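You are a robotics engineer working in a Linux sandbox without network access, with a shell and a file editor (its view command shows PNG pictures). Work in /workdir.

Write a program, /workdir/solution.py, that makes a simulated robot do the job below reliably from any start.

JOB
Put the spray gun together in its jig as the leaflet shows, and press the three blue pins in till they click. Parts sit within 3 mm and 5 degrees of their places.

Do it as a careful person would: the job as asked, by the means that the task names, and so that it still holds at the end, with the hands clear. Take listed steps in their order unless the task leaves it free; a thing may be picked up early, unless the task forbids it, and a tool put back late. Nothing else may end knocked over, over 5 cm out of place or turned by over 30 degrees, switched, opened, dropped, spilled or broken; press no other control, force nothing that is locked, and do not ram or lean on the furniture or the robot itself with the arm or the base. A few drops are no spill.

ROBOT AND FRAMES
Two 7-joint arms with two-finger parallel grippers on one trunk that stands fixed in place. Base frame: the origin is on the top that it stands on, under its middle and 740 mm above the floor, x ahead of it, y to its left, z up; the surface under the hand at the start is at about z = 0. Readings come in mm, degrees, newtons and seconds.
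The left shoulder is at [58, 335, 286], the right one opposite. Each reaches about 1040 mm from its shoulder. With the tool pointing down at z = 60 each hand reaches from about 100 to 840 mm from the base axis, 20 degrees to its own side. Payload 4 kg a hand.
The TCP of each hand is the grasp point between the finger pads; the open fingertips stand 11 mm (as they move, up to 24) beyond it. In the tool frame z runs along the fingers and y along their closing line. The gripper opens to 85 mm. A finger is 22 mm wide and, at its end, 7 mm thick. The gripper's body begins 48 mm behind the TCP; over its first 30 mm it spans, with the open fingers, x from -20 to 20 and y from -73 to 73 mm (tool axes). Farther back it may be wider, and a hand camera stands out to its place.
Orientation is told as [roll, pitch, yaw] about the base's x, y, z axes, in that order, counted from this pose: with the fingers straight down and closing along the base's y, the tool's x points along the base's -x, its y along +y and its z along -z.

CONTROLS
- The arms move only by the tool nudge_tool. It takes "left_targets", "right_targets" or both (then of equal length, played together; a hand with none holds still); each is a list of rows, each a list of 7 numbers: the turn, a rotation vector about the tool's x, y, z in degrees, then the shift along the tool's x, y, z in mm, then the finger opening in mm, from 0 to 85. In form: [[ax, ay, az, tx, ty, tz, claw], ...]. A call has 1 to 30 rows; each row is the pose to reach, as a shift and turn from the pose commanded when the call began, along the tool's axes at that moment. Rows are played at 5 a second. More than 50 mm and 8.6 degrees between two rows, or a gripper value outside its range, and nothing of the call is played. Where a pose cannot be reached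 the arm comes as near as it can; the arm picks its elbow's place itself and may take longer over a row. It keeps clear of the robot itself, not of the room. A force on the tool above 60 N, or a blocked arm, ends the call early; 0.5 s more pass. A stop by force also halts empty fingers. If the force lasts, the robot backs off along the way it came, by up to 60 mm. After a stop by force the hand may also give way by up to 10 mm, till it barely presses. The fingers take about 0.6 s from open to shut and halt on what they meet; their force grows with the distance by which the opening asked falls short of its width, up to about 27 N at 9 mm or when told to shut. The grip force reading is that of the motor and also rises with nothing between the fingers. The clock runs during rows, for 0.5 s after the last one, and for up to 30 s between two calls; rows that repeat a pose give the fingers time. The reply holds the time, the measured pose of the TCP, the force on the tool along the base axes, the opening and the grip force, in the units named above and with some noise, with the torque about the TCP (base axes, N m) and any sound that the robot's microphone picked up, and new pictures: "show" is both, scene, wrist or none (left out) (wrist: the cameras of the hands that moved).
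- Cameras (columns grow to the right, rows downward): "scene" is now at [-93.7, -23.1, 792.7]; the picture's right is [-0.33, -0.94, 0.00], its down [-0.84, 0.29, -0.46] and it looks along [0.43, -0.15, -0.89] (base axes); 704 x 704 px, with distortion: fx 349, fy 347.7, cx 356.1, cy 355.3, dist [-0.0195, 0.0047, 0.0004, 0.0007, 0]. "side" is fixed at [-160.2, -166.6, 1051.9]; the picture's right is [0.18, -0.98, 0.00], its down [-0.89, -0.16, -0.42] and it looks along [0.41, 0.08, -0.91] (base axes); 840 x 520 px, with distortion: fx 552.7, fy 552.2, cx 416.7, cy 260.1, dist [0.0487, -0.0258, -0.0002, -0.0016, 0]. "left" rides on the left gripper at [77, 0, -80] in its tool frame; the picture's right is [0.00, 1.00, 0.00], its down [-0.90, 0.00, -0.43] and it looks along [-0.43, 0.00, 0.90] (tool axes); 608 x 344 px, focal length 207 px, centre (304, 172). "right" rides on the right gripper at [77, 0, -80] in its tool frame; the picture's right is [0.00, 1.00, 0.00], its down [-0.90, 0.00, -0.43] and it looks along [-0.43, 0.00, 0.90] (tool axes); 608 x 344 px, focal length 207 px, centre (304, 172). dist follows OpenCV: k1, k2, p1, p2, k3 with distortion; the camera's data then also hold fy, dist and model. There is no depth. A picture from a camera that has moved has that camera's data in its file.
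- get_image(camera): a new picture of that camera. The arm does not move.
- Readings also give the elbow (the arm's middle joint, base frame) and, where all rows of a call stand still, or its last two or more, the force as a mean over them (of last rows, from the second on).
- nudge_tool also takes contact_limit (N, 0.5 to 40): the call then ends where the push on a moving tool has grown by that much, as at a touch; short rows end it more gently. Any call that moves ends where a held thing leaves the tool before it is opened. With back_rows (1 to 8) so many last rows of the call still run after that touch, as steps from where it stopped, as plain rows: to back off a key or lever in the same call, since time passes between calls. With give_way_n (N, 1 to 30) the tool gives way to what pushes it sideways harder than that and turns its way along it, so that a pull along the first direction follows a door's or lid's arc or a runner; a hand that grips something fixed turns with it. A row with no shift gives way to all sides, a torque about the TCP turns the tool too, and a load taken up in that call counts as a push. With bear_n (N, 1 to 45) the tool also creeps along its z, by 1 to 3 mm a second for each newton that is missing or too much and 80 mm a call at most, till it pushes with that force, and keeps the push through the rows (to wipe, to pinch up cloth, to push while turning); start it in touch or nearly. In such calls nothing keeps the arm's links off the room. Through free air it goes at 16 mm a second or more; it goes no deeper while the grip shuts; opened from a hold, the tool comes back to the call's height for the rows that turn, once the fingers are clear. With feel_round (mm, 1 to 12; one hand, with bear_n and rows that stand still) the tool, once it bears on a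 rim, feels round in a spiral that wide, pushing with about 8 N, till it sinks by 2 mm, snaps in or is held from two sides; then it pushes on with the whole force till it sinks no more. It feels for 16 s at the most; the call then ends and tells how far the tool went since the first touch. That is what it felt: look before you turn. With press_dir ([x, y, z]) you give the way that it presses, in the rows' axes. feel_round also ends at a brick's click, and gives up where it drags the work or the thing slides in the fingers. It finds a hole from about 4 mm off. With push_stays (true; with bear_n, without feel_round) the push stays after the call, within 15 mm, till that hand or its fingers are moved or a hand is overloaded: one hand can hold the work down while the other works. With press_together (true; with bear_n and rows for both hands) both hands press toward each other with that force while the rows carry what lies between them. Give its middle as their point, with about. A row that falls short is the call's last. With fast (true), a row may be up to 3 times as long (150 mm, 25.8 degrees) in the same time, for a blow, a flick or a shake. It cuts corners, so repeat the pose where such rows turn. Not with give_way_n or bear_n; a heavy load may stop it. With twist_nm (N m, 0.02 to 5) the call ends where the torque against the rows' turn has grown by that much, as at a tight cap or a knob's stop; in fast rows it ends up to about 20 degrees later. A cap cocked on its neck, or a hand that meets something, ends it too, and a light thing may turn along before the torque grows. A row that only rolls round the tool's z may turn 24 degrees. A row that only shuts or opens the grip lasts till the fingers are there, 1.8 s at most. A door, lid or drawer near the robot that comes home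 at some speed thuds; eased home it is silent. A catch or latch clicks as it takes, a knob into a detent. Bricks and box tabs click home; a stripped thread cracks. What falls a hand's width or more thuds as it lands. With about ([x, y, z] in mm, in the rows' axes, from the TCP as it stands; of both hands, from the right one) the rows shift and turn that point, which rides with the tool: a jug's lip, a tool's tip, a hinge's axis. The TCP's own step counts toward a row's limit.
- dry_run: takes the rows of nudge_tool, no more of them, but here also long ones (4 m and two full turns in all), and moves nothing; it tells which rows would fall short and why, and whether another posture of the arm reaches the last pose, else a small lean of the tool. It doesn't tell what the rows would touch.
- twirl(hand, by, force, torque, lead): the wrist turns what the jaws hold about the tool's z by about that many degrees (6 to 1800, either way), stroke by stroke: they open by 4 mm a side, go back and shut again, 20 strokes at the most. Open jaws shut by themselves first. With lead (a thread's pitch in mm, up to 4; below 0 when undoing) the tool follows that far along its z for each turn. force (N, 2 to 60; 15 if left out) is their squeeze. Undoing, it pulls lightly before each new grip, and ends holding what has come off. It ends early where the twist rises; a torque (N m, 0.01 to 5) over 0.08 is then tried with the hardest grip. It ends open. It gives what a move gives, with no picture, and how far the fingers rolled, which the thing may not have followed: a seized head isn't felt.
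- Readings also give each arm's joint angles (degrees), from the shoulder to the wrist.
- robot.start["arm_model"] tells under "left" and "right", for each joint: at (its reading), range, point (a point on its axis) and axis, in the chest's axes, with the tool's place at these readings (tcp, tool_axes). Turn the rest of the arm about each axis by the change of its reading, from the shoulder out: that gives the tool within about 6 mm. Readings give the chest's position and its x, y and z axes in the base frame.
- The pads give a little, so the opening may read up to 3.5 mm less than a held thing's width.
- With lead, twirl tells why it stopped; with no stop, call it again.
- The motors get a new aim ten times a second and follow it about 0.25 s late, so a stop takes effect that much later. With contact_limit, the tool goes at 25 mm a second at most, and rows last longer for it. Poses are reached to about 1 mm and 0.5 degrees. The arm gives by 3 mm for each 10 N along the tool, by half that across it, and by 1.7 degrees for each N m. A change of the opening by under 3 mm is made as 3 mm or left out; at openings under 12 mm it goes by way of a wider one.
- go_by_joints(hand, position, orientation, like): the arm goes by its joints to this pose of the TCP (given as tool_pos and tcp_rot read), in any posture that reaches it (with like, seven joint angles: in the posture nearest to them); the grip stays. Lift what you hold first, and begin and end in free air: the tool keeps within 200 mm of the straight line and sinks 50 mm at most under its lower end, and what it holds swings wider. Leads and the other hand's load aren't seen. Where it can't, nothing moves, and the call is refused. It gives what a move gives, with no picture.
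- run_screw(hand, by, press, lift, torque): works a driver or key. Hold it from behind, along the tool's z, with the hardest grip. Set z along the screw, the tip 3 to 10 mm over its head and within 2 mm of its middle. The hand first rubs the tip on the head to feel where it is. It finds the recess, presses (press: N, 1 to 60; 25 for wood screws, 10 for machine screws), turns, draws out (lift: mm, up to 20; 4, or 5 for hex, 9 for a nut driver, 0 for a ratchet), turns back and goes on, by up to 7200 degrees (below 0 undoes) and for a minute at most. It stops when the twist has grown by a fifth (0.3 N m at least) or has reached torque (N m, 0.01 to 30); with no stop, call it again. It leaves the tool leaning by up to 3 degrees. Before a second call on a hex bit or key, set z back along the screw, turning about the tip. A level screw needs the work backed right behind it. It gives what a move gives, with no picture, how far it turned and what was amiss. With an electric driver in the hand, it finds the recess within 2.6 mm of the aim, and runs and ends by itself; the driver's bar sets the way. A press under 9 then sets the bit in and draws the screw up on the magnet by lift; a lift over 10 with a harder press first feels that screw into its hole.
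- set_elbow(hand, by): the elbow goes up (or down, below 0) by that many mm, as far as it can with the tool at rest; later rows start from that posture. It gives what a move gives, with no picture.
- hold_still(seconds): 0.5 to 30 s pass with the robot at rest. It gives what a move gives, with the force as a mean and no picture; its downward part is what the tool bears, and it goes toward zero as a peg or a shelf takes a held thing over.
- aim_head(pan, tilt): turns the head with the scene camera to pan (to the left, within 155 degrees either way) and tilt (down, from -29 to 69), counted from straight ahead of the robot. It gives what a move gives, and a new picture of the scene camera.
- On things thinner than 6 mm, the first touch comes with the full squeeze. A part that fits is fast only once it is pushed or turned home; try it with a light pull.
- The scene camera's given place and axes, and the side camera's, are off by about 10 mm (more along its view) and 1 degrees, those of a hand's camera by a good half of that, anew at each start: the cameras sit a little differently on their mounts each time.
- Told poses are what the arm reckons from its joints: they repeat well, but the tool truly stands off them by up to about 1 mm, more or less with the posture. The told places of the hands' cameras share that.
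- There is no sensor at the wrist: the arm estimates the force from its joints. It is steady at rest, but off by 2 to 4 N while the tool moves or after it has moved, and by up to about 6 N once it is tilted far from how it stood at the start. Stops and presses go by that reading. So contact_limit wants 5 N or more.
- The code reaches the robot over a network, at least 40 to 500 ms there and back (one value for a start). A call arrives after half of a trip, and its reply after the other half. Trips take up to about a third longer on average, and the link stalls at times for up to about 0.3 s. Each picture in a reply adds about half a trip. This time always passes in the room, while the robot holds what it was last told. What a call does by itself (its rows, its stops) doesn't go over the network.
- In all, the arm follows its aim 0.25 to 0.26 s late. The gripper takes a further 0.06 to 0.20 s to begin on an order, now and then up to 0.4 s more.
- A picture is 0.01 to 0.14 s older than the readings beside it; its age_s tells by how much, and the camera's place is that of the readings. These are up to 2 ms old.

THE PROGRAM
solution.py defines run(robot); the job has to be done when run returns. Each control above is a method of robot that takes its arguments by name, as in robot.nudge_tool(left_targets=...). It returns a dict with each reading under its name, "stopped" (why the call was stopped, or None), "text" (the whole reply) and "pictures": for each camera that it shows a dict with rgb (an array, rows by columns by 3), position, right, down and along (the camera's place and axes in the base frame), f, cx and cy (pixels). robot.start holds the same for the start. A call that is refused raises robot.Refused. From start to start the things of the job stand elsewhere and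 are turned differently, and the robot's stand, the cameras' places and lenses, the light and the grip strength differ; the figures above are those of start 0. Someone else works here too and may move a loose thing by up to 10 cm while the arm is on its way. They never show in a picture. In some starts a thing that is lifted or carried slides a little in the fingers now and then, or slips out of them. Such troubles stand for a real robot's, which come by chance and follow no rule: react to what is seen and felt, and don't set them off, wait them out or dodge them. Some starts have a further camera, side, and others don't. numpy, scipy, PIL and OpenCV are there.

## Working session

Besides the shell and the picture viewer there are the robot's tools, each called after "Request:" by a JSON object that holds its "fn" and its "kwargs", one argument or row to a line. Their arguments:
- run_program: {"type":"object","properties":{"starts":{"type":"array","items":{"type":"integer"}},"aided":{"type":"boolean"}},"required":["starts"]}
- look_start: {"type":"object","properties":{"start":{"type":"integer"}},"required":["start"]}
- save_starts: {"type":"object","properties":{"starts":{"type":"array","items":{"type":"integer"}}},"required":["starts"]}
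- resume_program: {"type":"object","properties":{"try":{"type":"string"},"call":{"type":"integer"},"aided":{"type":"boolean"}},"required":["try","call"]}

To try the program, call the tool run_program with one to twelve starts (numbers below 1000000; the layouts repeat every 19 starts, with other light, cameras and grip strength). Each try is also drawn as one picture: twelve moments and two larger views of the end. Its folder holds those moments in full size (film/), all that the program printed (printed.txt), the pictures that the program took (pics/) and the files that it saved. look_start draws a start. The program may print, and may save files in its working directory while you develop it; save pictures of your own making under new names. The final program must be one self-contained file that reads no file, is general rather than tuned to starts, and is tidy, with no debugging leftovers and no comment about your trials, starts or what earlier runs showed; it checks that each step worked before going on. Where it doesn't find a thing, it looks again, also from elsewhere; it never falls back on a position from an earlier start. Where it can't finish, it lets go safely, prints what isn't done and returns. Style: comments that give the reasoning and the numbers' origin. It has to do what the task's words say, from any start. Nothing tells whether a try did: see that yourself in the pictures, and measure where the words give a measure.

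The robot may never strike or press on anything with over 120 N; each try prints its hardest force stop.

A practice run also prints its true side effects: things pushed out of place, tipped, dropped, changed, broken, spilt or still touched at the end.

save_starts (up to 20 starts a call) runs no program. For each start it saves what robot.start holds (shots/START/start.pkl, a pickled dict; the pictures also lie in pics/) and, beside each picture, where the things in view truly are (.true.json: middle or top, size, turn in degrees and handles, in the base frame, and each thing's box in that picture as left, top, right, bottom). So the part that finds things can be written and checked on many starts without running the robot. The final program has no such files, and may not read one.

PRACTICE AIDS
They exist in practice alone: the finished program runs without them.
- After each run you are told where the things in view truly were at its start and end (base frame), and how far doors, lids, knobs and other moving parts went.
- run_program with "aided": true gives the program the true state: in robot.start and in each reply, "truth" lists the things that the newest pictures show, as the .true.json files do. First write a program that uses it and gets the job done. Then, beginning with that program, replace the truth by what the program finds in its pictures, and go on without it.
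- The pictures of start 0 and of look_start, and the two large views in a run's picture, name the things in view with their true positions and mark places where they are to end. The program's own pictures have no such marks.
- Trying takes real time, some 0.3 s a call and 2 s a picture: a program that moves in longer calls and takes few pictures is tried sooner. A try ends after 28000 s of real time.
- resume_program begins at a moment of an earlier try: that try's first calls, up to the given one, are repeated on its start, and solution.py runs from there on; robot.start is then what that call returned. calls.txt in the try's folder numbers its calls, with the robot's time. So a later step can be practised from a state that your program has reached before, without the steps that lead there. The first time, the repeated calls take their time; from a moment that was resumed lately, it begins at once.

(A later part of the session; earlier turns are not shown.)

```bash
cd /workdir && cat src/j_job.py
```

```text
# ----------------------------------------------------------------------------
# The job.
# ----------------------------------------------------------------------------

TOUCH = 8  # N; the force reading itself strays by up to 4 N on the move
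CARRY = TOP + 14  # the height of a load's underside on its way: about 10 mm over the pins
HOME = TOP + 4.4  # the top of a pin's head once it has clicked
OVER_GUN = TOP + 9  # below this, the grips are laid out to clear the gun by its true shape
TRIES, DRAGS = 10, 10  # for each part
FREE, GRAZING = 1.5, 5  # rubs: a corner of a finger in the map's spare cell, and an edge of it
# Where a part that doesn't go down is tried next, in steps of twice its play: along the
# pads, where it can slide unseen, and across them.
PROBES = np.array([(0, 0), (1, 0), (-1, 0), (0, 1), (0, -1), (2, 0), (-2, 0)])
# Besides a mishap, a fit to a picture that shows nothing of use can end in one of the others.
TROUBLES = (Mishap, ArithmeticError, LookupError, ValueError, cv2.error)

# A way to take a part that lies at pose; with no place, it only gets to a better spot.
Way = collections.namedtuple("Way", "cost arm grip place pose")


def hover(tool):
    """The pose from which the hand looks before it grips: 45 mm up, and back if it leans."""
    return shifted(tool, 27 * UP - 18 * tool[:3, 2])


class Job:
    """The steps of the assembly, and what to do when one of them goes wrong."""

    def __init__(self, station):
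        self.station, self.finder = station, Finder(station)
        self.arm = station.arms[0]
        self.grip = None  # the one in use
        self.last = {}  # part: where it was last known to be
        self.attempt = None  # the arm and the tool's pose that it is working toward
        self.setbacks = []  # the attempts that have failed
        self.misses = collections.Counter()  # part: how often it didn't go down
        self.drags = collections.Counter()  # part: how often it was dragged

    # Choosing.

    def take_over(self, arm):
        self.arm = arm
        self.station.use(arm)

    def rooms(self):
        return {arm: self.station.room(arm) for arm in self.station.arms}

    def over_jig(self, part, pose):
        return self.station.jig_distance(carry(pose, part.shape.middle)) < 0

    def distaste(self, arm, tool):
        """A cost for what is like a failed attempt, for the fingers or for the arm."""
        cost = 0
        for other, failed in self.setbacks:
            distance, angle = apart(tool, failed)
            cost += max(1 - distance / 40, 0) * (3 * (tool[:3, 1] @ failed[:3, 1]) ** 2
                                                 + 6 * (arm is other) * max(1 - angle / 45, 0))
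        return cost

    def grip_cost(self, arm, pose, grip, room, above=0):
        """How bad it is to grip, or to let go of, a part at this pose."""
        if not grip.suits(pose):
            return np.inf
        tool = grip.tool(pose)
        cost = arm.cost(tool, room, grip.points, above)
        if cost < np.inf:
            cost += 0.8 * arm.cost(hover(tool), room, SWEEP, above) + self.distaste(arm, tool)
        return cost

    def ways_in(self, part, rooms):
        """Each arm and grip with which the part can be put in, with the best place for it."""
        ways = []
        for arm, grip in itertools.product(rooms, part.grips):
            costs = [self.grip_cost(arm, self.station.jig @ place, grip, rooms[arm], OVER_GUN)
                     for place in part.places]
            if min(costs) < np.inf:
                place = part.places[np.argmin(costs)]
                ways.append(Way(min(costs) + grip.cost, arm, grip, place, None))
        if not ways:
            raise Mishap(f"no arm reaches the place of the {part.name}")
        return ways

    def options(self, part, pose, above=0):
        """The ways to pick the part up, the best first; what is below above isn't minded."""
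        rooms = self.rooms()
        ways = self.ways_in(part, rooms)
        detour = 13 + min(way.cost for way in ways)  # every further lift may end in a drop
        if part is COVER_PART and self.over_jig(part, pose):
            ways = []  # it has to come off first, for a look at what it hides
        ways += [Way(detour + grip.cost, arm, grip, None, None)
                 for arm in rooms for grip in (*part.ferry, *part.passing)]
        turns = range(0, 360, 30) if part.stands(pose) else [0]  # on end, it has no front
        poses = [pose @ frame(turn=(turn, 0, 0)) for turn in turns]
        options = []
        for way, turned in itertools.product(ways, poses):
            change = 3 * (way.arm is not self.arm) + 2 * (way.arm.mount is None)
            cost = self.grip_cost(way.arm, turned, way.grip, rooms[way.arm], above)
            options.append(way._replace(pose=turned, cost=way.cost + change + cost))
        return sorted(options, key=lambda way: way.cost)

    def stage(self, part):
        """A free spot on the bench where the load can be put for an easy pick."""
        station, rooms, carrier, grip = self.station, self.rooms(), self.arm, self.grip
        pose = carrier.pose @ carrier.load[1]
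        ways = self.ways_in(part, rooms) if grip.rest == 0 else [
            Way(0, carrier, other, None, None) for other in (*part.ferry, *part.passing)
            if other.rest == 0 or other in part.passing]
        # The spots lie 40 mm apart.  A finger and its room to open take 20 mm beside the part.
        free = distance_to(~station.bench.bare | (rooms[carrier].close > 0))
        spots = GRID[::20, ::20][free[::20, ::20] > 25]
        spots = spots[spots[:, 0] > 110]  # beside the stand the arms are cramped
        goal = (carry(pose, part.shape.middle) + station.jig[:3, 3]) / 2
        appeal = np.minimum(free[cells(spots)], 90) / 8 - np.linalg.norm(spots - goal, axis=1) / 40
        best, count = (np.inf, None), 0
        for spot, yaw in itertools.product(spots[np.argsort(-appeal)], range(0, 360, 30)):
            target = flat(*spot[:2], yaw) @ part.lying_at(0, grip.rest)
            if free[cells(carry(target, part.shape.corners))].min() < 20:
                continue
            count += 1
            if count > 500 or (count > 100 and best[0] < 6):  # the load shouldn't hang for long
                break
            cost = self.grip_cost(carrier, target, grip, rooms[carrier])
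            cost += apart(pose, target)[1] / 200
            if cost < best[0]:
                cost += min(self.grip_cost(way.arm, target, way.grip, rooms[way.arm])
                            + way.cost + 3 * (way.arm is not carrier) for way in ways)
                if cost < best[0]:
                    best = cost, target
        if best[1] is None:
            raise Mishap(f"there is no free spot for the {part.name}")
        return best[1]

    # Looking and taking.

    def look_at(self, shape, pose, first):
        """A picture from above that the shape fills well; by the arm first, if that can."""
        station, spot, distance = self.station, carry(pose, shape.middle), 150 + shape.size / 2
        for arm in sorted(station.arms, key=lambda arm: arm is not first):
            if station.lookout(arm, spot, distance, station.room(arm, passing=True))[1] is not None:
                self.take_over(arm)
                return station.look(arm, spot, distance)
        raise Refusal("no hand can get to look there")

    def find(self, part):
        """The part's pose, from a close look."""
        station, tried = self.station, []
        for guess in self.finder.guesses(part, self.last.get(part)):
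            spot = carry(guess, part.shape.middle)
            if any(np.linalg.norm((spot - other)[:2]) < 50 for other in tried):
                continue
            tried.append(spot)
            # The arm that can take it should look; a guess is too rough to mind what is beside it.
            way = self.options(part, guess, above=120)[0]
            try:
                view = self.look_at(part.shape, guess, way.arm if way.cost < np.inf else self.arm)
            except Mishap:
                continue
            self.finder.forget(part, guess)
            pose = self.finder.spot(part, view, spot)
            if pose is not None:
                self.last[part] = pose
                # The fingers hide what lies about 60 mm aside, and half of a small thing misleads.
                aside = np.linalg.norm(carry(pose, part.shape.middle) - spot)
                if aside > 40 and part.shape.size < 100:
                    self.look_again(part)
                return self.last[part]
            station.take_in(view, radius=1.2 * view.eye[2])
        raise Missing(f"the {part.name} isn't to be seen")

    def look_again(self, part):
        """Better the part's last pose by a picture that has it in the middle."""
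        pose = self.last[part]
        with contextlib.suppress(Refusal):
            view = self.look_at(part.shape, pose, self.arm)
            seen = self.finder.spot(part, view, carry(pose, part.shape.middle))
            self.last[part] = pose if seen is None else seen

    def sight(self, part, pose):
        """The part's pose from just above it; a pin that is to go in is also seen from the side."""
        arm, station = self.arm, self.station
        self.attempt = arm, self.grip.tool(pose)
        stops, views = [hover(self.attempt[1])], [self.finder.proof] * (part.shape is not PIN)
        if part.shape is PIN and self.grip in part.grips:
            room = station.room(arm, passing=True)
            sides = [stops[0] @ frame(way) for way in box((0,), (110, -110), (-20, -55))]
            costs = [arm.cost(side, room, hand_points(85)) for side in sides]
            if min(costs) < 10:
                stops.insert(0, sides[np.argmin(costs)])
        views += [station.view_from(arm, stop) for stop in stops]
        seen, share = self.finder.locate(part, views, pose)
        if share < SURE:
            raise Mishap(f"the {part.name} isn't where it was")
        self.last[part] = seen
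        return seen

    def grasp(self, part, arm, grip, pose, doubt=0):
        """Shut the fingers on the part, which is at this pose; its width is unsure by doubt."""
        arm.set_fingers(0)
        # The pads give by up to 3.5 mm.  A small part that is taken aslant turns to a lesser width.
        least = 2 if part.small and grip in part.ferry else max(grip.width - 4 - doubt, 2)
        if not least < arm.gap < grip.width + 2 + doubt:
            raise Mishap(f"the fingers didn't close on the {part.name}")
        # The closing fingers centre the part, and turn it till it lies along the pads.
        tips = frame(tip_beyond(grip.width) * UP)
        miss = inverse(arm.pose @ tips) @ pose @ grip.pose @ tips
        miss = frame(miss[:3, 3] * [1, 0, 1], turn_of(miss) * [0, 1, 0])
        arm.load = part.shape, tips @ miss @ inverse(grip.pose @ tips)

    def pick(self, part, pose):
        """Come down on the part from just above, grip it and lift it."""
        arm, grip = self.arm, self.grip
        tool = grip.tool(pose)
        arm.nudge((hover(tool), 85, 10), (hover(tool), grip.opening, 1),
                  (shifted(tool, 22 * UP), grip.opening, 5), (tool, grip.opening, 3),
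                  contact_limit=TOUCH)
        for _ in range(2):
            if 2 < apart(arm.pose, tool)[0] < 8:  # the hand backs off from a graze on the bench
                arm.aim = arm.pose
                arm.nudge((shifted(tool, UP), grip.opening, 1.5), contact_limit=TOUCH)
        if apart(arm.pose, tool)[0] > 2.5:
            raise Mishap(f"the fingers don't get down to the {part.name}")
        # A part that lies aslant is wider between the pads, by that share of its height.
        self.grasp(part, arm, grip, pose, LOOSE * abs(np.radians(grip.slant(pose))))
        self.finder.forget(part, pose)
        self.lift(part)

    def drags_for(self, part, pose):
        """(cost, arm, the tool's first and last pose, the part's new pose) of each possible drag.

        Under the shut fingertips a small part slides along lengthwise; sideways it rolls, at
        half their pace.
        """
        rooms = self.rooms()
        pose = flat(*pose[:2, 3], yaw_of(pose), pose[2, 3])
        middle, room, skin = part.shape.middle - 2 * UP, rooms[self.arm], hand_points(0)
        belly = middle + box((-9, 0, 9), (-2, 2), (0,))
        around = middle + box(range(-16, 17, 4), range(-18, 19, 4), (0,))  # what the fingers need

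        def crowding(move):
            """How little room there is after the move, and what stands in the part's way."""
            blocked = room.rub(carry(pose, belly + np.linspace(0, 1, 5)[:, None, None] * move))
            return (room.rub(carry(pose, around + move)) + 10 * (blocked.max() - blocked[0])
                    + abs(move).sum() / 30)

        # Moves are by a half or a whole of its length, and by half of its width.
        moves = [move for move in box((0, 14, -14, 28, -28), (0, 6, -6), (0,)) if move.any()]
        # The tips press a little under the top.  Where the hand has no room to stand upright,
        # they press with their lower edge, on a pin's head or else on its shaft.
        crowns = [piece.mean(0) + (piece[:, 2].max() - 1.5) * UP for piece in part.shape.pieces]
        touches = [(crowns[0] + (0, aside, 0), 0) for aside in (0, 4, -4)]
        touches += itertools.product(crowns, (30, 55, 65))
        for move, arm, yaw, (spot, lean) in itertools.product(
                sorted(moves, key=crowding)[:3], rooms, range(0, 360, 45), touches):
            edge = frame((11 * np.sign(lean), 0, 0)) @ FROM_TIPS
            tools = [pose @ tool_pose(at, yaw, lean) @ edge
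                     for at in (spot, spot + move * (1, 2, 0))]
            if all(rooms[arm].rub(carry(tool, skin)) < GRAZING for tool in tools):
                cost = sum(arm.cost(tool, rooms[arm], skin) for tool in (hover(tools[0]), *tools))
                cost += crowding(move) + 3 * (arm is not self.arm) + self.distaste(arm, tools[1])
                yield cost + (lean + spot[0]) / 8, arm, *tools, pose @ frame(move)

    def drag(self, part, pose):
        """Move a small part to where it is less hemmed in; tells whether there was room to."""
        cost, *best = min(self.drags_for(part, pose), key=lambda drag: drag[0], default=[np.inf])
        if cost == np.inf:
            return False
        arm, start, end, moved = best
        self.take_over(arm)
        self.drags[part] += 1
        self.setbacks.append((arm, end))  # if it is needed again, it hasn't helped
        arm.set_fingers(0)  # they stay shut till the hand is back in the open
        arm.travel(hover(start))
        arm.nudge((shifted(start, 16 * UP), 0, 6), (shifted(start, -3 * UP), 0, 1.5),
                  contact_limit=TOUCH)
        arm.nudge((shifted(arm.aim, (end - start)[:3, 3]), 0, 2), press_dir=arm.downward,
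                  bear_n=6)  # just over the noise
        arm.nudge((shifted(arm.aim, 6 * UP), 0, 2), (hover(arm.aim), 0, 12))
< truncated lines 280-319 >
...d > 65 and grip.pose[1, 0] * ahead > 0.9]
        back, held, ajar = frame(-60 * UP), giver.load[1], hand_points(30)

        def cost_of(arm, tool, room, points):
            """Each hand has to be able to stand there, and to back away."""
            return arm.cost(tool, room, points) + arm.cost(tool @ back, room, ajar)

        def best_grip(pose, room):
            costs = [grip.cost + cost_of(taker, pose @ grip.pose, room, ajar) for grip in grips]
            return min(costs), grips[np.argmin(costs)]

        # The hands meet between the arms, as low as they can and not over the jig.
        offers, spots = [], box(range(250, 600, 100), (-120, 0, 120), (85, 130, 180))
        for spot, yaw, roll in itertools.product(spots, range(0, 360, 45), (45, -45, 90, -90)):
            pose = frame(spot, yaw * UP) @ frame(turn=(0, roll, 0)) @ frame(-part.shape.middle)
            if max((pose @ inverse(held))[2, 2], -pose[2, 2]) < 0.1:  # no tool points up
                offers.append((cost_of(giver, pose @ inverse(held), rooms[giver], giver.skin())
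                               + spot[2] / 25 + 5 * (station.jig_distance(spot) < 60), pose))
        offers = sorted(offers, key=lambda offer: offer[0])[:60]
        _, pose = min(offers, key=lambda offer: offer[0] + best_grip(offer[1], rooms[taker])[0])
        giver.travel(pose @ inverse(held))
        self.see_load(part, station.view(giver))
        station.parked.discard(taker)
        pose = giver.pose @ giver.load[1]
        cost, grip = best_grip(pose, station.room(taker, passing=True))
        if cost == np.inf:
            raise Mishap(f"the other hand can't get at the {part.name}")
        tool = pose @ grip.pose
        taker.set_fingers(30)
        taker.travel(tool @ back)
        try:
            if taker.nudge((tool, 30, 4), contact_limit=TOUCH):
                raise Mishap(f"the other hand met something on its way to the {part.name}")
            self.grasp(part, taker, grip, pose, 5)  # on its side, its hub can be taken for its tail
            self.arm, self.grip = taker, grip
        finally:
            # Whichever hand is left over lets go and backs away.
            idle = giver if self.arm is taker else taker
            idle.set_fingers(35)
            idle.load = None
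            idle.nudge((idle.aim @ back, 35, 12))
        self.take_over(taker)

    # Putting.

    def bring(self, pose, rise):
        """Carry the load to at least rise mm over this pose."""
        arm = self.arm
        tool = pose @ inverse(arm.load[1])
        self.attempt = arm, tool
        arm.travel(shifted(tool, max(CARRY - carry(tool, arm.skin())[:, 2].min(), rise) * UP))

    def lower(self, part, pose, engage, limit=TOUCH):
        """Lower the load to this pose, slowly where it engages."""
        end = pose @ inverse(self.arm.load[1])
        legs = (engage + 3, 6), (max(engage - 6, 2), 1.5), (1.5, 3), (-0.3, 1)  # height, mm a row
        self.arm.nudge(*[(shifted(end, rise * UP), 0, stride) for rise, stride in legs],
                       contact_limit=limit)
        self.check_hold(part)

    def let_go(self):
        """Open the fingers a little, leave upward and open them fully."""
        arm = self.arm
        if arm.opening == 0:  # if they never shut, they may stand in a tight spot and would wedge
            arm.set_fingers(arm.gap + 6)
        arm.load = None
        arm.nudge((shifted(arm.aim, 26 * UP), arm.opening, 8), (hover(arm.aim), arm.opening, 12),
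                  (hover(arm.aim), 85, 1))

    def set_down(self, part):
        """Put the load on a good spot of the bench."""
        target = self.stage(part)
        self.bring(target, 11)
        self.check_hold(part)
        self.lower(part, shifted(target, 0.5 * UP), 3)
        self.last[part] = target
        self.let_go()

    def insert(self, part, place):
        """Put the load into its place, aiming by a picture that shows both."""
        arm, station = self.arm, self.station

        def is_down():
            self.check_hold(part)
            return (arm.pose @ arm.load[1] - station.jig @ place)[2, 3] < part.drop + part.snag

        # A cover that misses may turn what is under it, so that is seen to before each try.
        for _ in range(1 if part is COVER_PART else len(PROBES)):
            self.bring(station.jig @ place, part.engage + 8)
            self.check_hold(part)
            view = station.view(arm)
            if part is not SPRING_PART:  # that lies in the fingers' shadow
                self.see_load(part, view)
            if part is not COVER_PART:  # that hides the jig
                station.see_jig(view, view.mask(part.shape, arm.pose @ arm.load[1], 5))
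            along, across = 2 * part.play * PROBES[self.misses[part] % len(PROBES)]
            closing = unit(arm.pose[:3, 1] * [1, 1, 0])
            aside = along * np.cross(closing, UP) + across * closing + part.drop * UP
            # A pin's point has to bend the arm into line as it runs down the funnel of its hole.
            limit = 2 * TOUCH if part.shape is PIN else TOUCH
            self.lower(part, shifted(station.jig @ place, aside), part.engage, limit)
            if part.shape is PIN and not is_down():  # it stands on the funnel's rim: feel for that
                arm.nudge((arm.aim, 0, 1), bear_n=9, feel_round=4, press_dir=arm.downward)
            if is_down():
                self.last[part], self.misses[part] = station.jig @ place, 0
                return self.let_go()
            self.misses[part] += 1
            self.lift(part)
        raise Mishap(f"the {part.name} doesn't go down to its place")

    def press(self, part):
        """Push a pin that stands in its hole home, with the shut fingertips."""
        station, options = self.station, []
        hole = (station.jig @ part.places[0])[:2, 3]
        for (arm, room), yaw, lean in itertools.product(self.rooms().items(), range(0, 360, 30),
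                                                        LEANS[:3]):
            # Leaning tips rest on the rim of the head's top, 4.35 mm from its middle.
            height = HOME + 4.35 * abs(np.tan(np.radians(lean)))
            home = tool_pose((*hole, height), yaw, lean) @ FROM_TIPS
            cost = sum(arm.cost(shifted(home, rise * UP), room, hand_points(0), OVER_GUN)
                       for rise in (-5, 40))
            cost += abs(lean) / 4 + 6 * (arm is not self.arm) + apart(home, arm.pose)[1] / 100
            options.append((cost + self.distaste(arm, home), arm, home))
        _, arm, home = min(options, key=lambda option: option[0])
        self.take_over(arm)
        self.attempt = arm, home
        arm.travel(shifted(home, 40 * UP))
        arm.glide(shifted(home, 21 * UP), 0)
        for push in (22, 40):  # N; a push fit takes 30 at the most, and the arm gives 0.3 mm a N
            more = float(np.clip(push - arm.reading("force")[2], TOUCH, push))  # than it has now
            arm.nudge((shifted(home, -(0.3 * push + 2) * UP), 0, 1.5), contact_limit=more)
            # A pin that hasn't clicked stands 7 mm higher; with none, the tips are on the cover.
            level = abs(arm.pose[2, 3] - home[2, 3]) < 2.2
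            if level and station.reply["heard"]:
                break
        arm.nudge((shifted(home, 36 * UP), 0, 8), (shifted(home, 36 * UP), 85, 1))
        if not level:
            raise Mishap(f"{part.name} doesn't click in")

    # Checking.

    def sits(self, part, view):
        """Whether the picture shows the part well inside the 3 mm and 5 degrees allowed.

        For a pin it is enough that it stands in its hole.
        """
        station = self.station
        station.see_jig(view, view.mask(part.shape, station.jig @ part.places[0], 4))
        place = station.jig @ part.places[0]
        if part.shape is PIN:
            seen, share = fit_stub(view, place)
            return share > 0.55 and apart(seen, place)[0] < 7
        if part is SPRING_PART:  # its fit strays by 2.5 mm and 4 degrees; its pocket is tighter
            seen, share = fit_coil(view, place)
            return share > SURE and apart(seen, place)[0] < 4 and apart(seen, place)[1] < 10
        seen, share = fit_near(part, [view], place, ASKEW if part.shape.size > 150 else LEVEL)
        # A height shows less surely than a place, but what rides on a rib is 4.5 mm up.
        shifts = carry(seen - place, [(0, 0, 0), part.shape.middle]) * [1, 1, 0.7]
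        off = np.linalg.norm(shifts, axis=1).max()
        return share > SURE and off < 2.4 and apart(seen, place)[1] < 4

    def seems_in(self, part):
        """The same, from a picture taken for the purpose."""
        place = self.station.jig @ part.places[0]
        return self.sits(part, self.look_at(part.shape, place, self.arm))

    def review(self, tool):
        """Before the cover hides them, see where the jig is and that the inner parts still sit.

        The hand looks from over its pose with the cover, where the arm has the same error.
        """
        station = self.station
        self.attempt = self.arm, tool
        view = station.view_from(self.arm, shifted(tool, 70 * UP))
        for part in list(station.fitted):
            if not (self.sits(part, view) or self.seems_in(part)):
                del station.fitted[part]
                raise Mishap(f"the {part.name} has shifted")
        station.see_jig(view)

    # The steps.

    def clear_ways(self, part, pose):
        """The possible ways to pick the part up, and whether it is too hemmed in for them.

        Fingers that close on a wall along with a small part would lift the shell.
        """
        ways = [way for way in self.options(part, pose) if way.cost < np.inf]
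        if not part.small or part.stands(pose):
            return ways, False
        rooms = self.rooms()
        rubs = [rooms[way.arm].rub(carry(way.grip.tool(pose), way.grip.points)) for way in ways]
        least = min(rubs, default=np.inf)
        limit = FREE if least <= FREE else GRAZING
        # In the shell a graze is put up with only where two drags have found no better place.
        wary = self.over_jig(part, pose) and self.drags[part] < 2
        hemmed = least > (FREE if wary else GRAZING)
        return [way for way, rub in zip(ways, rubs) if rub <= limit], hemmed

    def fetch(self, part):
        """Take the part and put it in; it is first moved if it lies badly for that."""
        station, pose = self.station, self.find(part)
        for _ in range(7):  # enough to drag it out, turn it over twice and set it down afresh
            ways, hemmed = self.clear_ways(part, pose)
            if hemmed and self.drags[part] < DRAGS and self.drag(part, pose):
                pose = self.find(part)
                continue
            if not ways:
                raise Mishap(f"no hand can take the {part.name} as it lies")
            _, arm, self.grip, place, planned = ways[0]
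            other = next(other for other in station.arms if other is not arm)
            if self.grip in part.passing and other.mount is None:
                self.take_over(other)  # its camera has to be measured while its hand is empty
            if part is COVER_PART and place is not None:
                self.take_over(arm)
                self.review(self.grip.tool(station.jig @ place))
            self.take_over(arm)
            pose, room = self.sight(part, planned), station.room(arm)
            now, before = (self.grip_cost(arm, at, self.grip, room) for at in (pose, planned))
            if now > before + 3:
                continue  # as it truly lies, another grip may suit it better
            self.pick(part, pose)
            if place is not None:
                return self.insert(part, place)
            if self.grip in part.passing:
                self.hand_over(part, other)
            self.set_down(part)
            pose = self.find(part)
        raise Mishap(f"the {part.name} can't be brought into a good grip")

    def step(self, part):
        """One try at the leaflet's step for this part."""
        station, self.attempt = self.station, None
        if station.plate is None:
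            station.survey()
            self.take_over(min(station.arms, key=lambda arm: np.linalg.norm(
                arm.chain.shoulder - station.jig[:3, 3])))
            # The search for the spring puts its block on the map.
            next(self.finder.sightings(SPRING_PART, station.overviews), None)
        # After a mishap over the jig, the part may be in its place all the same.
        if not (part in self.last and self.over_jig(part, self.last[part]) and self.seems_in(part)):
            self.fetch(part)
            self.grip = None
            if not self.sits(part, station.view(self.arm)):
                raise Mishap(f"the {part.name} doesn't seem to sit right")
        place = part.places[0]
        if part.shape is PIN:
            self.press(part)
            place = shifted(place, (HOME - place[2, 3]) * UP)
        station.fitted[part] = place

    def recover(self, part):
        """Bring the hand into free air, empty, and note where the part may be."""
        arm = self.arm
        if self.attempt:
            self.setbacks.append(self.attempt)
        if self.holds():
            with contextlib.suppress(*TROUBLES):
                self.set_down(part)
        self.grip = None
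        if arm.load:  # a move ends where its load falls, so that lies about under the hand
            held = arm.pose @ arm.load[1]
            self.last[part] = part.lying_at(carry(held, part.shape.middle))
            if self.holds():  # with no better spot, it is lowered onto what is under it
                height = carry(held, part.shape.corners)[:, 2].min()
                stride = max(2, height / 25)  # a call has 30 rows at the most
                arm.nudge((shifted(arm.aim, -height * UP), 0, stride), contact_limit=TOUCH)
        if arm.load or arm.opening < 85:
            self.let_go()

    def assemble(self):
        """Take the steps in the leaflet's order, each till it works; gives the parts left over."""
        failures = collections.Counter()
        while True:
            left = [part for part in PARTS if part not in self.station.fitted]
            if not left or failures[left[0]] >= TRIES:
                return left
            try:
                self.step(left[0])
            except TROUBLES as why:
                print(f"Setback: {why}.")
                failures[left[0]] += getattr(why, "weight", 1)
                with contextlib.suppress(*TROUBLES):
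                    self.recover(left[0])


def run(robot):
    job = Job(Station(robot))
    left = job.assemble()
    if job.station.jig is not None:  # else the hands have never come down
        with contextlib.suppress(*TROUBLES):
            job.station.park(job.arm)
    if left:
        print("Not done: " + ", ".join(part.name for part in left) + ".")
    else:
        print("The spray gun is put together.")
```

```bash
cd /workdir && cat src/i_find.py && ls runs/041_start113 runs/041_start113/pics | head -60
```

```text
# ----------------------------------------------------------------------------
# Finding a part.
# ----------------------------------------------------------------------------

SURE = 0.45  # a true fit has over half of its outline on edges, a false one under a quarter
# How far a fit may stray (x, y, z and the turns about them) for a part that lies flat, for a
# long one that may be propped on something, and for a small one that has fallen.
LEVEL, ASKEW, FALLEN = (4, 4, 0.2, 0.05, 0.05, 6), (4, 4, 5, 4, 4, 6), (4, 4, 3, 12, 12, 8)


def fit_part(part, views, place, sigma):
    """The part's fitted pose, and the share of its outline that lies on edges."""
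    targets = []
    for view in views:
        pipes = view.mask(PIPES, place(np.zeros(len(sigma))), 1) if part is VALVE_PART else 0
        targets += [(view, shape, place, view.hidden | pipes) for shape in part.edges]
    x, counts, shares = fit(targets, sigma, (10,) * (part is VALVE_PART) + (7, 5, 3, 2, 2))
    return place(x), np.dot(counts, shares) / max(sum(counts), 20)


def fit_near(part, views, pose, sigma):
    """The same, for a part that may stray from this pose about its middle."""
    middle = carry(pose, part.shape.middle)
    return fit_part(part, views, lambda x: about(middle, x[:3], x[3:]) @ pose, sigma)


def fit_stub(view, pose):
    """Fit a pin that stands in a hole by the middle of the blue within 15 pixels of it.

    Returns the pose, and how well the two patches then cover each other.
    """
    shown, level = 1 - view.hidden, carry(pose, STUB.middle)[2]
    for _ in range(4):
        own = view.mask(STUB, pose) * shown
        blob = view.colours[STUB.colour] * view.mask(STUB, pose, 15) * shown
        if min(own.sum(), blob.sum()) < 20:
            return pose, 0.0
        here, there = (view.on_plane(np.argwhere(mask)[:, ::-1], level).mean(0)
                       for mask in (own, blob))
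        pose = shifted(pose, there - here)
    own = view.mask(STUB, pose) * shown
    return pose, (own * blob).sum() / np.maximum(own, blob).sum()


def fit_coil(view, pose):
    """Fit a lying spring by the ripple of light that its 6 turns make, 3.75 mm apart.

    Returns the pose, and how much of the light's change along it is that ripple (0 to 1).
    """
    windows, finds = np.lib.stride_tricks.sliding_window_view, []
    patch = box(np.arange(-18, 18, 0.375), np.arange(-10, 10, 0.5), (0,)).reshape(96, 40, 3)
    for yaw in range(-90, 90, 3):
        turned = pose @ flat(0, 0, yaw)
        axis = turned[:3, 0]
        facing = 4.7 * unit(np.cross(np.cross(axis, view.eye - pose[:3, 3]), axis))  # its lit side
        pixels = view.project(carry(turned, patch) + facing)
        light = sample(view.rgb, pixels, cv2.INTER_CUBIC).mean(2)
        ripple = (light - cv2.blur(light, (1, 10))) * np.exp(2j * np.pi * patch[..., 0] / 3.75)
        ripple = windows(abs(windows(ripple, 60, 0).mean(2)), 18, 1).mean(2)  # over 22.5 x 9 mm
        i, j = np.unravel_index(ripple.argmax(), ripple.shape)
        best = np.s_[i:i + 60, j:j + 18]
        finds.append((ripple[i, j], turned @ frame(patch[best].mean((0, 1))),
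                      np.sqrt(2) * ripple[i, j] / (light[best].std(0).mean() + 3)))
    return max(finds, key=lambda find: find[0])[1:]


def fit_ring(view, pose):
    """Find a spring on end by its top turn, which is lighter than its bore and what is round it.

    Returns the pose, and the share of the turn of which that is true, to the fourth power:
    the round end of a lever can come to three quarters.
    """
    shifts, grey = box(range(-88, 89), range(-88, 89), (0,)), view.rgb.mean(2)
    rings = pose[:3, 3] + [lift(circle(0, 0, radius), 12.5) for radius in (4.5, 2.6, 6.4)]
    light = np.vstack([sample(grey, view.project(some[:, None, None] + rings), cv2.INTER_CUBIC)
                       for some in np.array_split(shifts, 30)])  # in portions, to spare memory
    lead = light[:, 0] - np.maximum(light[:, 1] + 10, light[:, 2])
    best = np.minimum(lead, 60).mean(1).argmax()
    return shifted(pose, shifts[best]), (lead[best] > 25).mean() ** 4


def fit_pin(part, views, pose):
    """Fit a lying pin.  It is level, or tipped by 11 degrees onto its point, or propped.

    One picture hardly tells which; one from behind and one from the side do.  The arm errs
    differently in each, so the last one alone then gives the place.
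    """
    edge = np.array([9, 0, -5.75])  # of the head; it tips about this

    def tipped(tilt):
        return lambda x: (frame(carry(pose, edge) + x[:3], (yaw_of(pose) + x[3]) * UP)
                          @ frame(turn=(0, tilt + x[4], 0)) @ frame(-edge))

    if len(views) == 1:
        return fit_part(part, views, tipped(5.5), (4, 4, 0.2, 6, 3))
    seen, share = fit_part(part, views, tipped(5.5), (4, 4, 0.7, 6, 8))
    tilt = -np.degrees(np.arcsin(seen[2, 0]))
    if not -7 < tilt < 18:
        return seen, share
    return fit_part(part, views[-1:], tipped(11 * (tilt > 5.5)), (4, 4, 0.2, 6, 0.5))


def brass_poses(view):
    """Poses of the valve that put its block and its two nozzles on three blobs of brass.

    These also find it where it lies askew across the jig, whose white passes for steel.
    """
    marks = np.array([(0, 0, 5)] + [carry(flat(*end), (9.7, 0, 0)) for end in TUBES])
    _, _, stats, centres = cv2.connectedComponentsWithStats(np.uint8(view.colours["yellow"]))
    for pixels in itertools.permutations(centres[1:][stats[1:, 4] > 40], 3):
        spots = view.on_plane(pixels, RIM)
        if (np.abs(cdist(spots, spots) - cdist(marks, marks)).max() < 30
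                and np.cross(*(spots[1:] - spots[0]))[2] > 0):
            start = flat(*spots[0, :2], bearing_of(spots[0] - spots[1]), RIM)

            def misses(x):
                seen = view.project(carry(start @ frame(x[:3], x[3:]), marks))
                return np.r_[(seen - pixels).ravel(), x / (30, 30, 10, 6, 6, 20)]

            best = optimize.least_squares(misses, np.zeros(6))
            if best.cost < 12:  # five standard deviations
                yield start @ frame(best.x[:3], best.x[3:])


def label_poses(view, jig):
    """Poses of the cover that put its label on a strip with dark all round it.

    These find it where it lies across the shell, which is as dark.  It then slopes away from
    the jig, by up to 20 degrees.  The strip's length, with its rim, tells how far away it is.
    """
    rims, _ = cv2.findContours(np.uint8(view.colours["dark"]), cv2.RETR_LIST, cv2.CHAIN_APPROX_NONE)
    for rim in rims:
        centre, sides, angle = cv2.minAreaRect(np.float32(view.on_plane(rim[:, 0], TOP)[:, :2]))
        if 58 < max(sides) < 88 and 13 < min(sides) < 24:
            centre = view.eye + ((*centre, TOP) - view.eye) * (LABEL.size + 1) / max(sides)
            for turn, tilt in itertools.product((0, 180), (0, 8, 16)):
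                heading = angle + 90 * np.argmax(sides) + turn
                pose = frame(centre, heading * UP) @ frame(-LABEL.middle)
                hinge = unit(np.cross(UP, carry(pose, COVER.middle) - jig[:3, 3]))
                yield about(centre, 0, tilt * hinge) @ pose


class Finder:
    """Searches the pictures for parts, and takes more pictures where it has to."""

    def __init__(self, station):
        self.station = station
        self.proof = None  # the picture in which a part was last spotted

    def ground(self, spot):
        """The height of what a small thing at this spot would lie on."""
        def within(corners, pose):
            local = carry(inverse(pose), spot)[:2]
            return cv2.pointPolygonTest(np.float32(corners[:, :2]), local.tolist(), False) >= 0

        station = self.station
        if station.case is SHELL and any(PLAN.mask(part.shape, station.jig @ place)[cells(spot)]
                                         for part, place in station.fitted.items()):
            return LEVER
        if within(OUTLINE, station.jig) and not within(WINDOW, station.jig):
            return TOP if station.case is GUN else BED if within(POCKET, station.jig) else FLOOR
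        for shape, pose in [(PLATE, station.jig), *station.slabs.items()]:
            if within(cv2.convexHull(np.float32(shape.corners[:, :2]))[:, 0], pose):
                return shape.top(np.eye(4))
        return 0

    def locate(self, part, views, pose):
        """The pose of a part that rests at about this one, and how well it fits the pictures."""
        view = views[-1]
        if part is SPRING_PART:  # only the first picture is from straight above, as its fits want
            if part.stands(pose):
                return fit_ring(views[0], pose)
            seen, share = fit_coil(view, pose)
            return (seen, share) if len(views) == 1 else (pose, share * (apart(seen, pose)[0] < 6))
        if part.shape is PIN and not part.stands(pose):
            return fit_pin(part, views, pose)
        level, sigma = fit_near(part, [view], pose, LEVEL), ASKEW
        if part.shape is PIN and level[1] < 0.68:  # the head of a lying pin alone makes up 0.6
            return pose, 0.0
        if part is CATCH_PART and any(map(self.ground, carry(pose, CATCH.corners[::3]))):
            sigma = FALLEN
        elif part.shape.size < 100:
            return level  # there is nothing to prop it up, or its tilt wouldn't show
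        # One picture leaves the height open, so a second is searched along its line of sight.
        ray = unit(carry(pose, part.shape.middle) - views[0].eye)
        askew, share = max((fit_near(part, views, shifted(pose, far * ray), sigma)
                            for far in (0, -12, 12)[:2 * len(views) - 1]), key=lambda find: find[1])
        # A wide thing that isn't on the bench itself is likely to be propped on something.
        propped = part.shape.size > 150 and pose[2, 3] > part.rests[0][2, 3] + 2
        if share < level[1] + (-0.05 if propped else 0.12):
            return level
        return fit_near(part, [view], askew, LEVEL)  # the arm errs differently in each picture

    def sightings(self, part, views):
        """Rough poses of the part on the bench, the likeliest first.

        The spring is a mere speck from afar, so the block that it is kept on stands for it.
        """
        shape, rest = (BLOCK, np.eye(4)) if part is SPRING_PART else (part.shape, part.rests[0])
        finds = [find for view in views for find in search(view, shape, rest)]
        for score, pose in sorted(finds, key=lambda find: -find[0])[:4]:
            if score > 0.33 and self.station.jig_distance(carry(pose, shape.middle)) > 0:
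                if shape is BLOCK:
                    self.station.note_slab(BLOCK, pose)
                    pose = pose @ lying(20) @ part.rests[0]
                yield pose

    def forget(self, part, pose):
        """The old pictures no longer count where the part would be at this pose."""
        for view in self.station.overviews:
            margin = 2 + int(12 * view.f[0] / np.linalg.norm(view.eye - pose[:3, 3]))  # 12 mm
            view.hidden |= view.mask(part.shape, pose, margin)

    def bears(self, part, level, spot):
        """Whether the part can lie on this level there: a long one may lie across the jig."""
        if part.shape.size < 100:
            return level == self.ground(spot)
        return level == 0 or (level in (FLOOR, RIM, TOP)
                              and self.station.jig_distance(spot) < part.shape.size / 3)

    def candidates(self, part, view, near, close):
        """(merit, pose) of each good fit of the part, on any of its sides and on any level.

        The usual side, the bench and the place where it is expected are the more likely.
        """
        levels = (0, SEAT, FLOOR, BED, RIM, LEVER, TOP)
        for rest, level in itertools.product(part.rests, levels):
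            def wanted(spot):
                return close(spot) and self.bears(part, level, spot)

            if part is SPRING_PART and part.stands(rest):
                rough = [fit_ring(view, flat(*near[:2], 0, level) @ rest)[::-1]]
            else:  # a pin on its head is a mere dot from above: it counts only on the open bench
                backdrop = "bench" if part.stands(rest) else None
                rough = search(view, part.shape, lying(level) @ rest, backdrop, wanted)[:3]
            for score, pose in rough:
                middle = carry(pose, part.shape.middle)
                # The leaflet shows the parts too, but with no bench round them.
                around = view.colours["bench"][view.mask(part.shape, pose, 12) > 0]
                if score > 0.3 and wanted(middle) and (level or around.sum() > 100):
                    pose, share = self.locate(part, [view], pose)
                    doubt = (np.linalg.norm(middle - near) + level * (part.shape.size > 100)) / 200
                    # On the bench a toppled catch comes to 1.7, the valve's brass to 1.25.
                    odd = rest is not part.rests[0]
                    least = 1.4 * (odd and part is CATCH_PART and level == 0)
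                    if share > SURE and score + share > least:
                        yield score + share - doubt - 0.15 * odd, pose

    def spot(self, part, view, near):
        """The part's pose in a close picture, or None if it isn't anywhere near that point."""
        station = self.station
        pins = [(station.jig @ place)[:3, 3] for done, place in station.fitted.items()
                if done.shape is PIN]

        def close(spot):
            """A part may have been moved by 100 mm; a pin that is already in isn't meant."""
            return (np.linalg.norm((spot - near)[:2]) < 140 + part.shape.size / 2
                    and all(np.linalg.norm((spot - pin)[:2]) > 14 for pin in pins))

        if part is SPRING_PART:
            for score, pose in search(view, BLOCK, np.eye(4), None, close)[:1]:
                if score > 0.5:
                    station.note_slab(BLOCK, pose)
        finds = list(self.candidates(part, view, near, close))
        on_post = station.jig @ part.places[0]
        if part in (CATCH_PART, TRIGGER_PART) and close(on_post[:3, 3]):
            for turn in (0, -20, 20):  # a post through a lever spoils the image of its colour
                pose, share = fit_near(part, [view], on_post @ flat(0, 0, turn), LEVEL)
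                if share > 0.7:
                    finds.append((2 * share, pose))
        marked = brass_poses(view) if part is VALVE_PART and not finds else ()
        if part is COVER_PART:  # the shell has the same outline, 14 mm under the cover's place
            finds = [find for find in finds if apart(find[1], station.jig)[0] > RIM - 5]
            marked = label_poses(view, station.jig) if station.jig_distance(near) < 100 else ()
        for pose in marked:
            pose, share = fit_near(part, [view], pose, ASKEW)
            if share > SURE:
                finds.append((2 * share, pose))
        if not finds:
            return None
        pose, self.proof = max(finds, key=lambda find: find[0])[1], view
        station.take_in(view, radius=1.2 * view.eye[2], without=view.mask(part.shape, pose, 3))
        return pose

    def guesses(self, part, last):
        """Poses near which the part may be, in the order in which they are worth a look."""
        station = self.station
        if last is not None:
            yield last
        yield from self.sightings(part, station.overviews)
        for arm in station.arms:
            if arm not in station.parked:
                station.park(arm)
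        for aim in HEAD_AIMS[:3]:
            yield from self.sightings(part, [station.overview(aim)])
        yield part.lying_at(station.jig[:3, 3])
        # At last the hands look over the bench, from the jig outward; the kit is laid out near it.
        # A picture spans a good 200 mm each way.
        spots = box(np.arange(50, 900, 190), np.arange(-700, 701, 200), (0,))
        for spot in sorted(spots, key=station.jig_distance):
            on_bench = distance_to(station.bench.bare)[cells(spot)] < 120
            if on_bench and station.jig_distance(spot) < 420:
                yield part.lying_at(spot)
runs/041_start113:
calls.txt
ck111.pkl.gz
ck115.pkl.gz
ck130.pkl.gz
ck163.pkl.gz
ck216.pkl.gz
ck219.pkl.gz
ck222.pkl.gz
ck225.pkl.gz
ck228.pkl.gz
ck231.pkl.gz
ck234.pkl.gz
ck237.pkl.gz
ck240.pkl.gz
ck45.pkl.gz
ck58.pkl.gz
ck73.pkl.gz
ck85.pkl.gz
ck98.pkl.gz
film
film.png
fits.pkl
log.txt
pics
printed.txt
solution.py
t002.pkl.gz
t005.pkl.gz
t007.pkl.gz
t009.pkl.gz
t012.pkl.gz
t016.pkl.gz
t019.pkl.gz
t022.pkl.gz
t024.pkl.gz
t026.pkl.gz
t029.pkl.gz
t032.pkl.gz
t037.pkl.gz
t045.pkl.gz
t047.pkl.gz
t052.pkl.gz
t058.pkl.gz
t061.pkl.gz
t066.pkl.gz
t073.pkl.gz
t075.pkl.gz
t080.pkl.gz
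t085.pkl.gz
t087.pkl.gz
t089.pkl.gz
t094.pkl.gz
t098.pkl.gz
t100.pkl.gz
t102.pkl.gz
t107.pkl.gz
t111.pkl.gz
t113.pkl.gz
t115.pkl.gz
```

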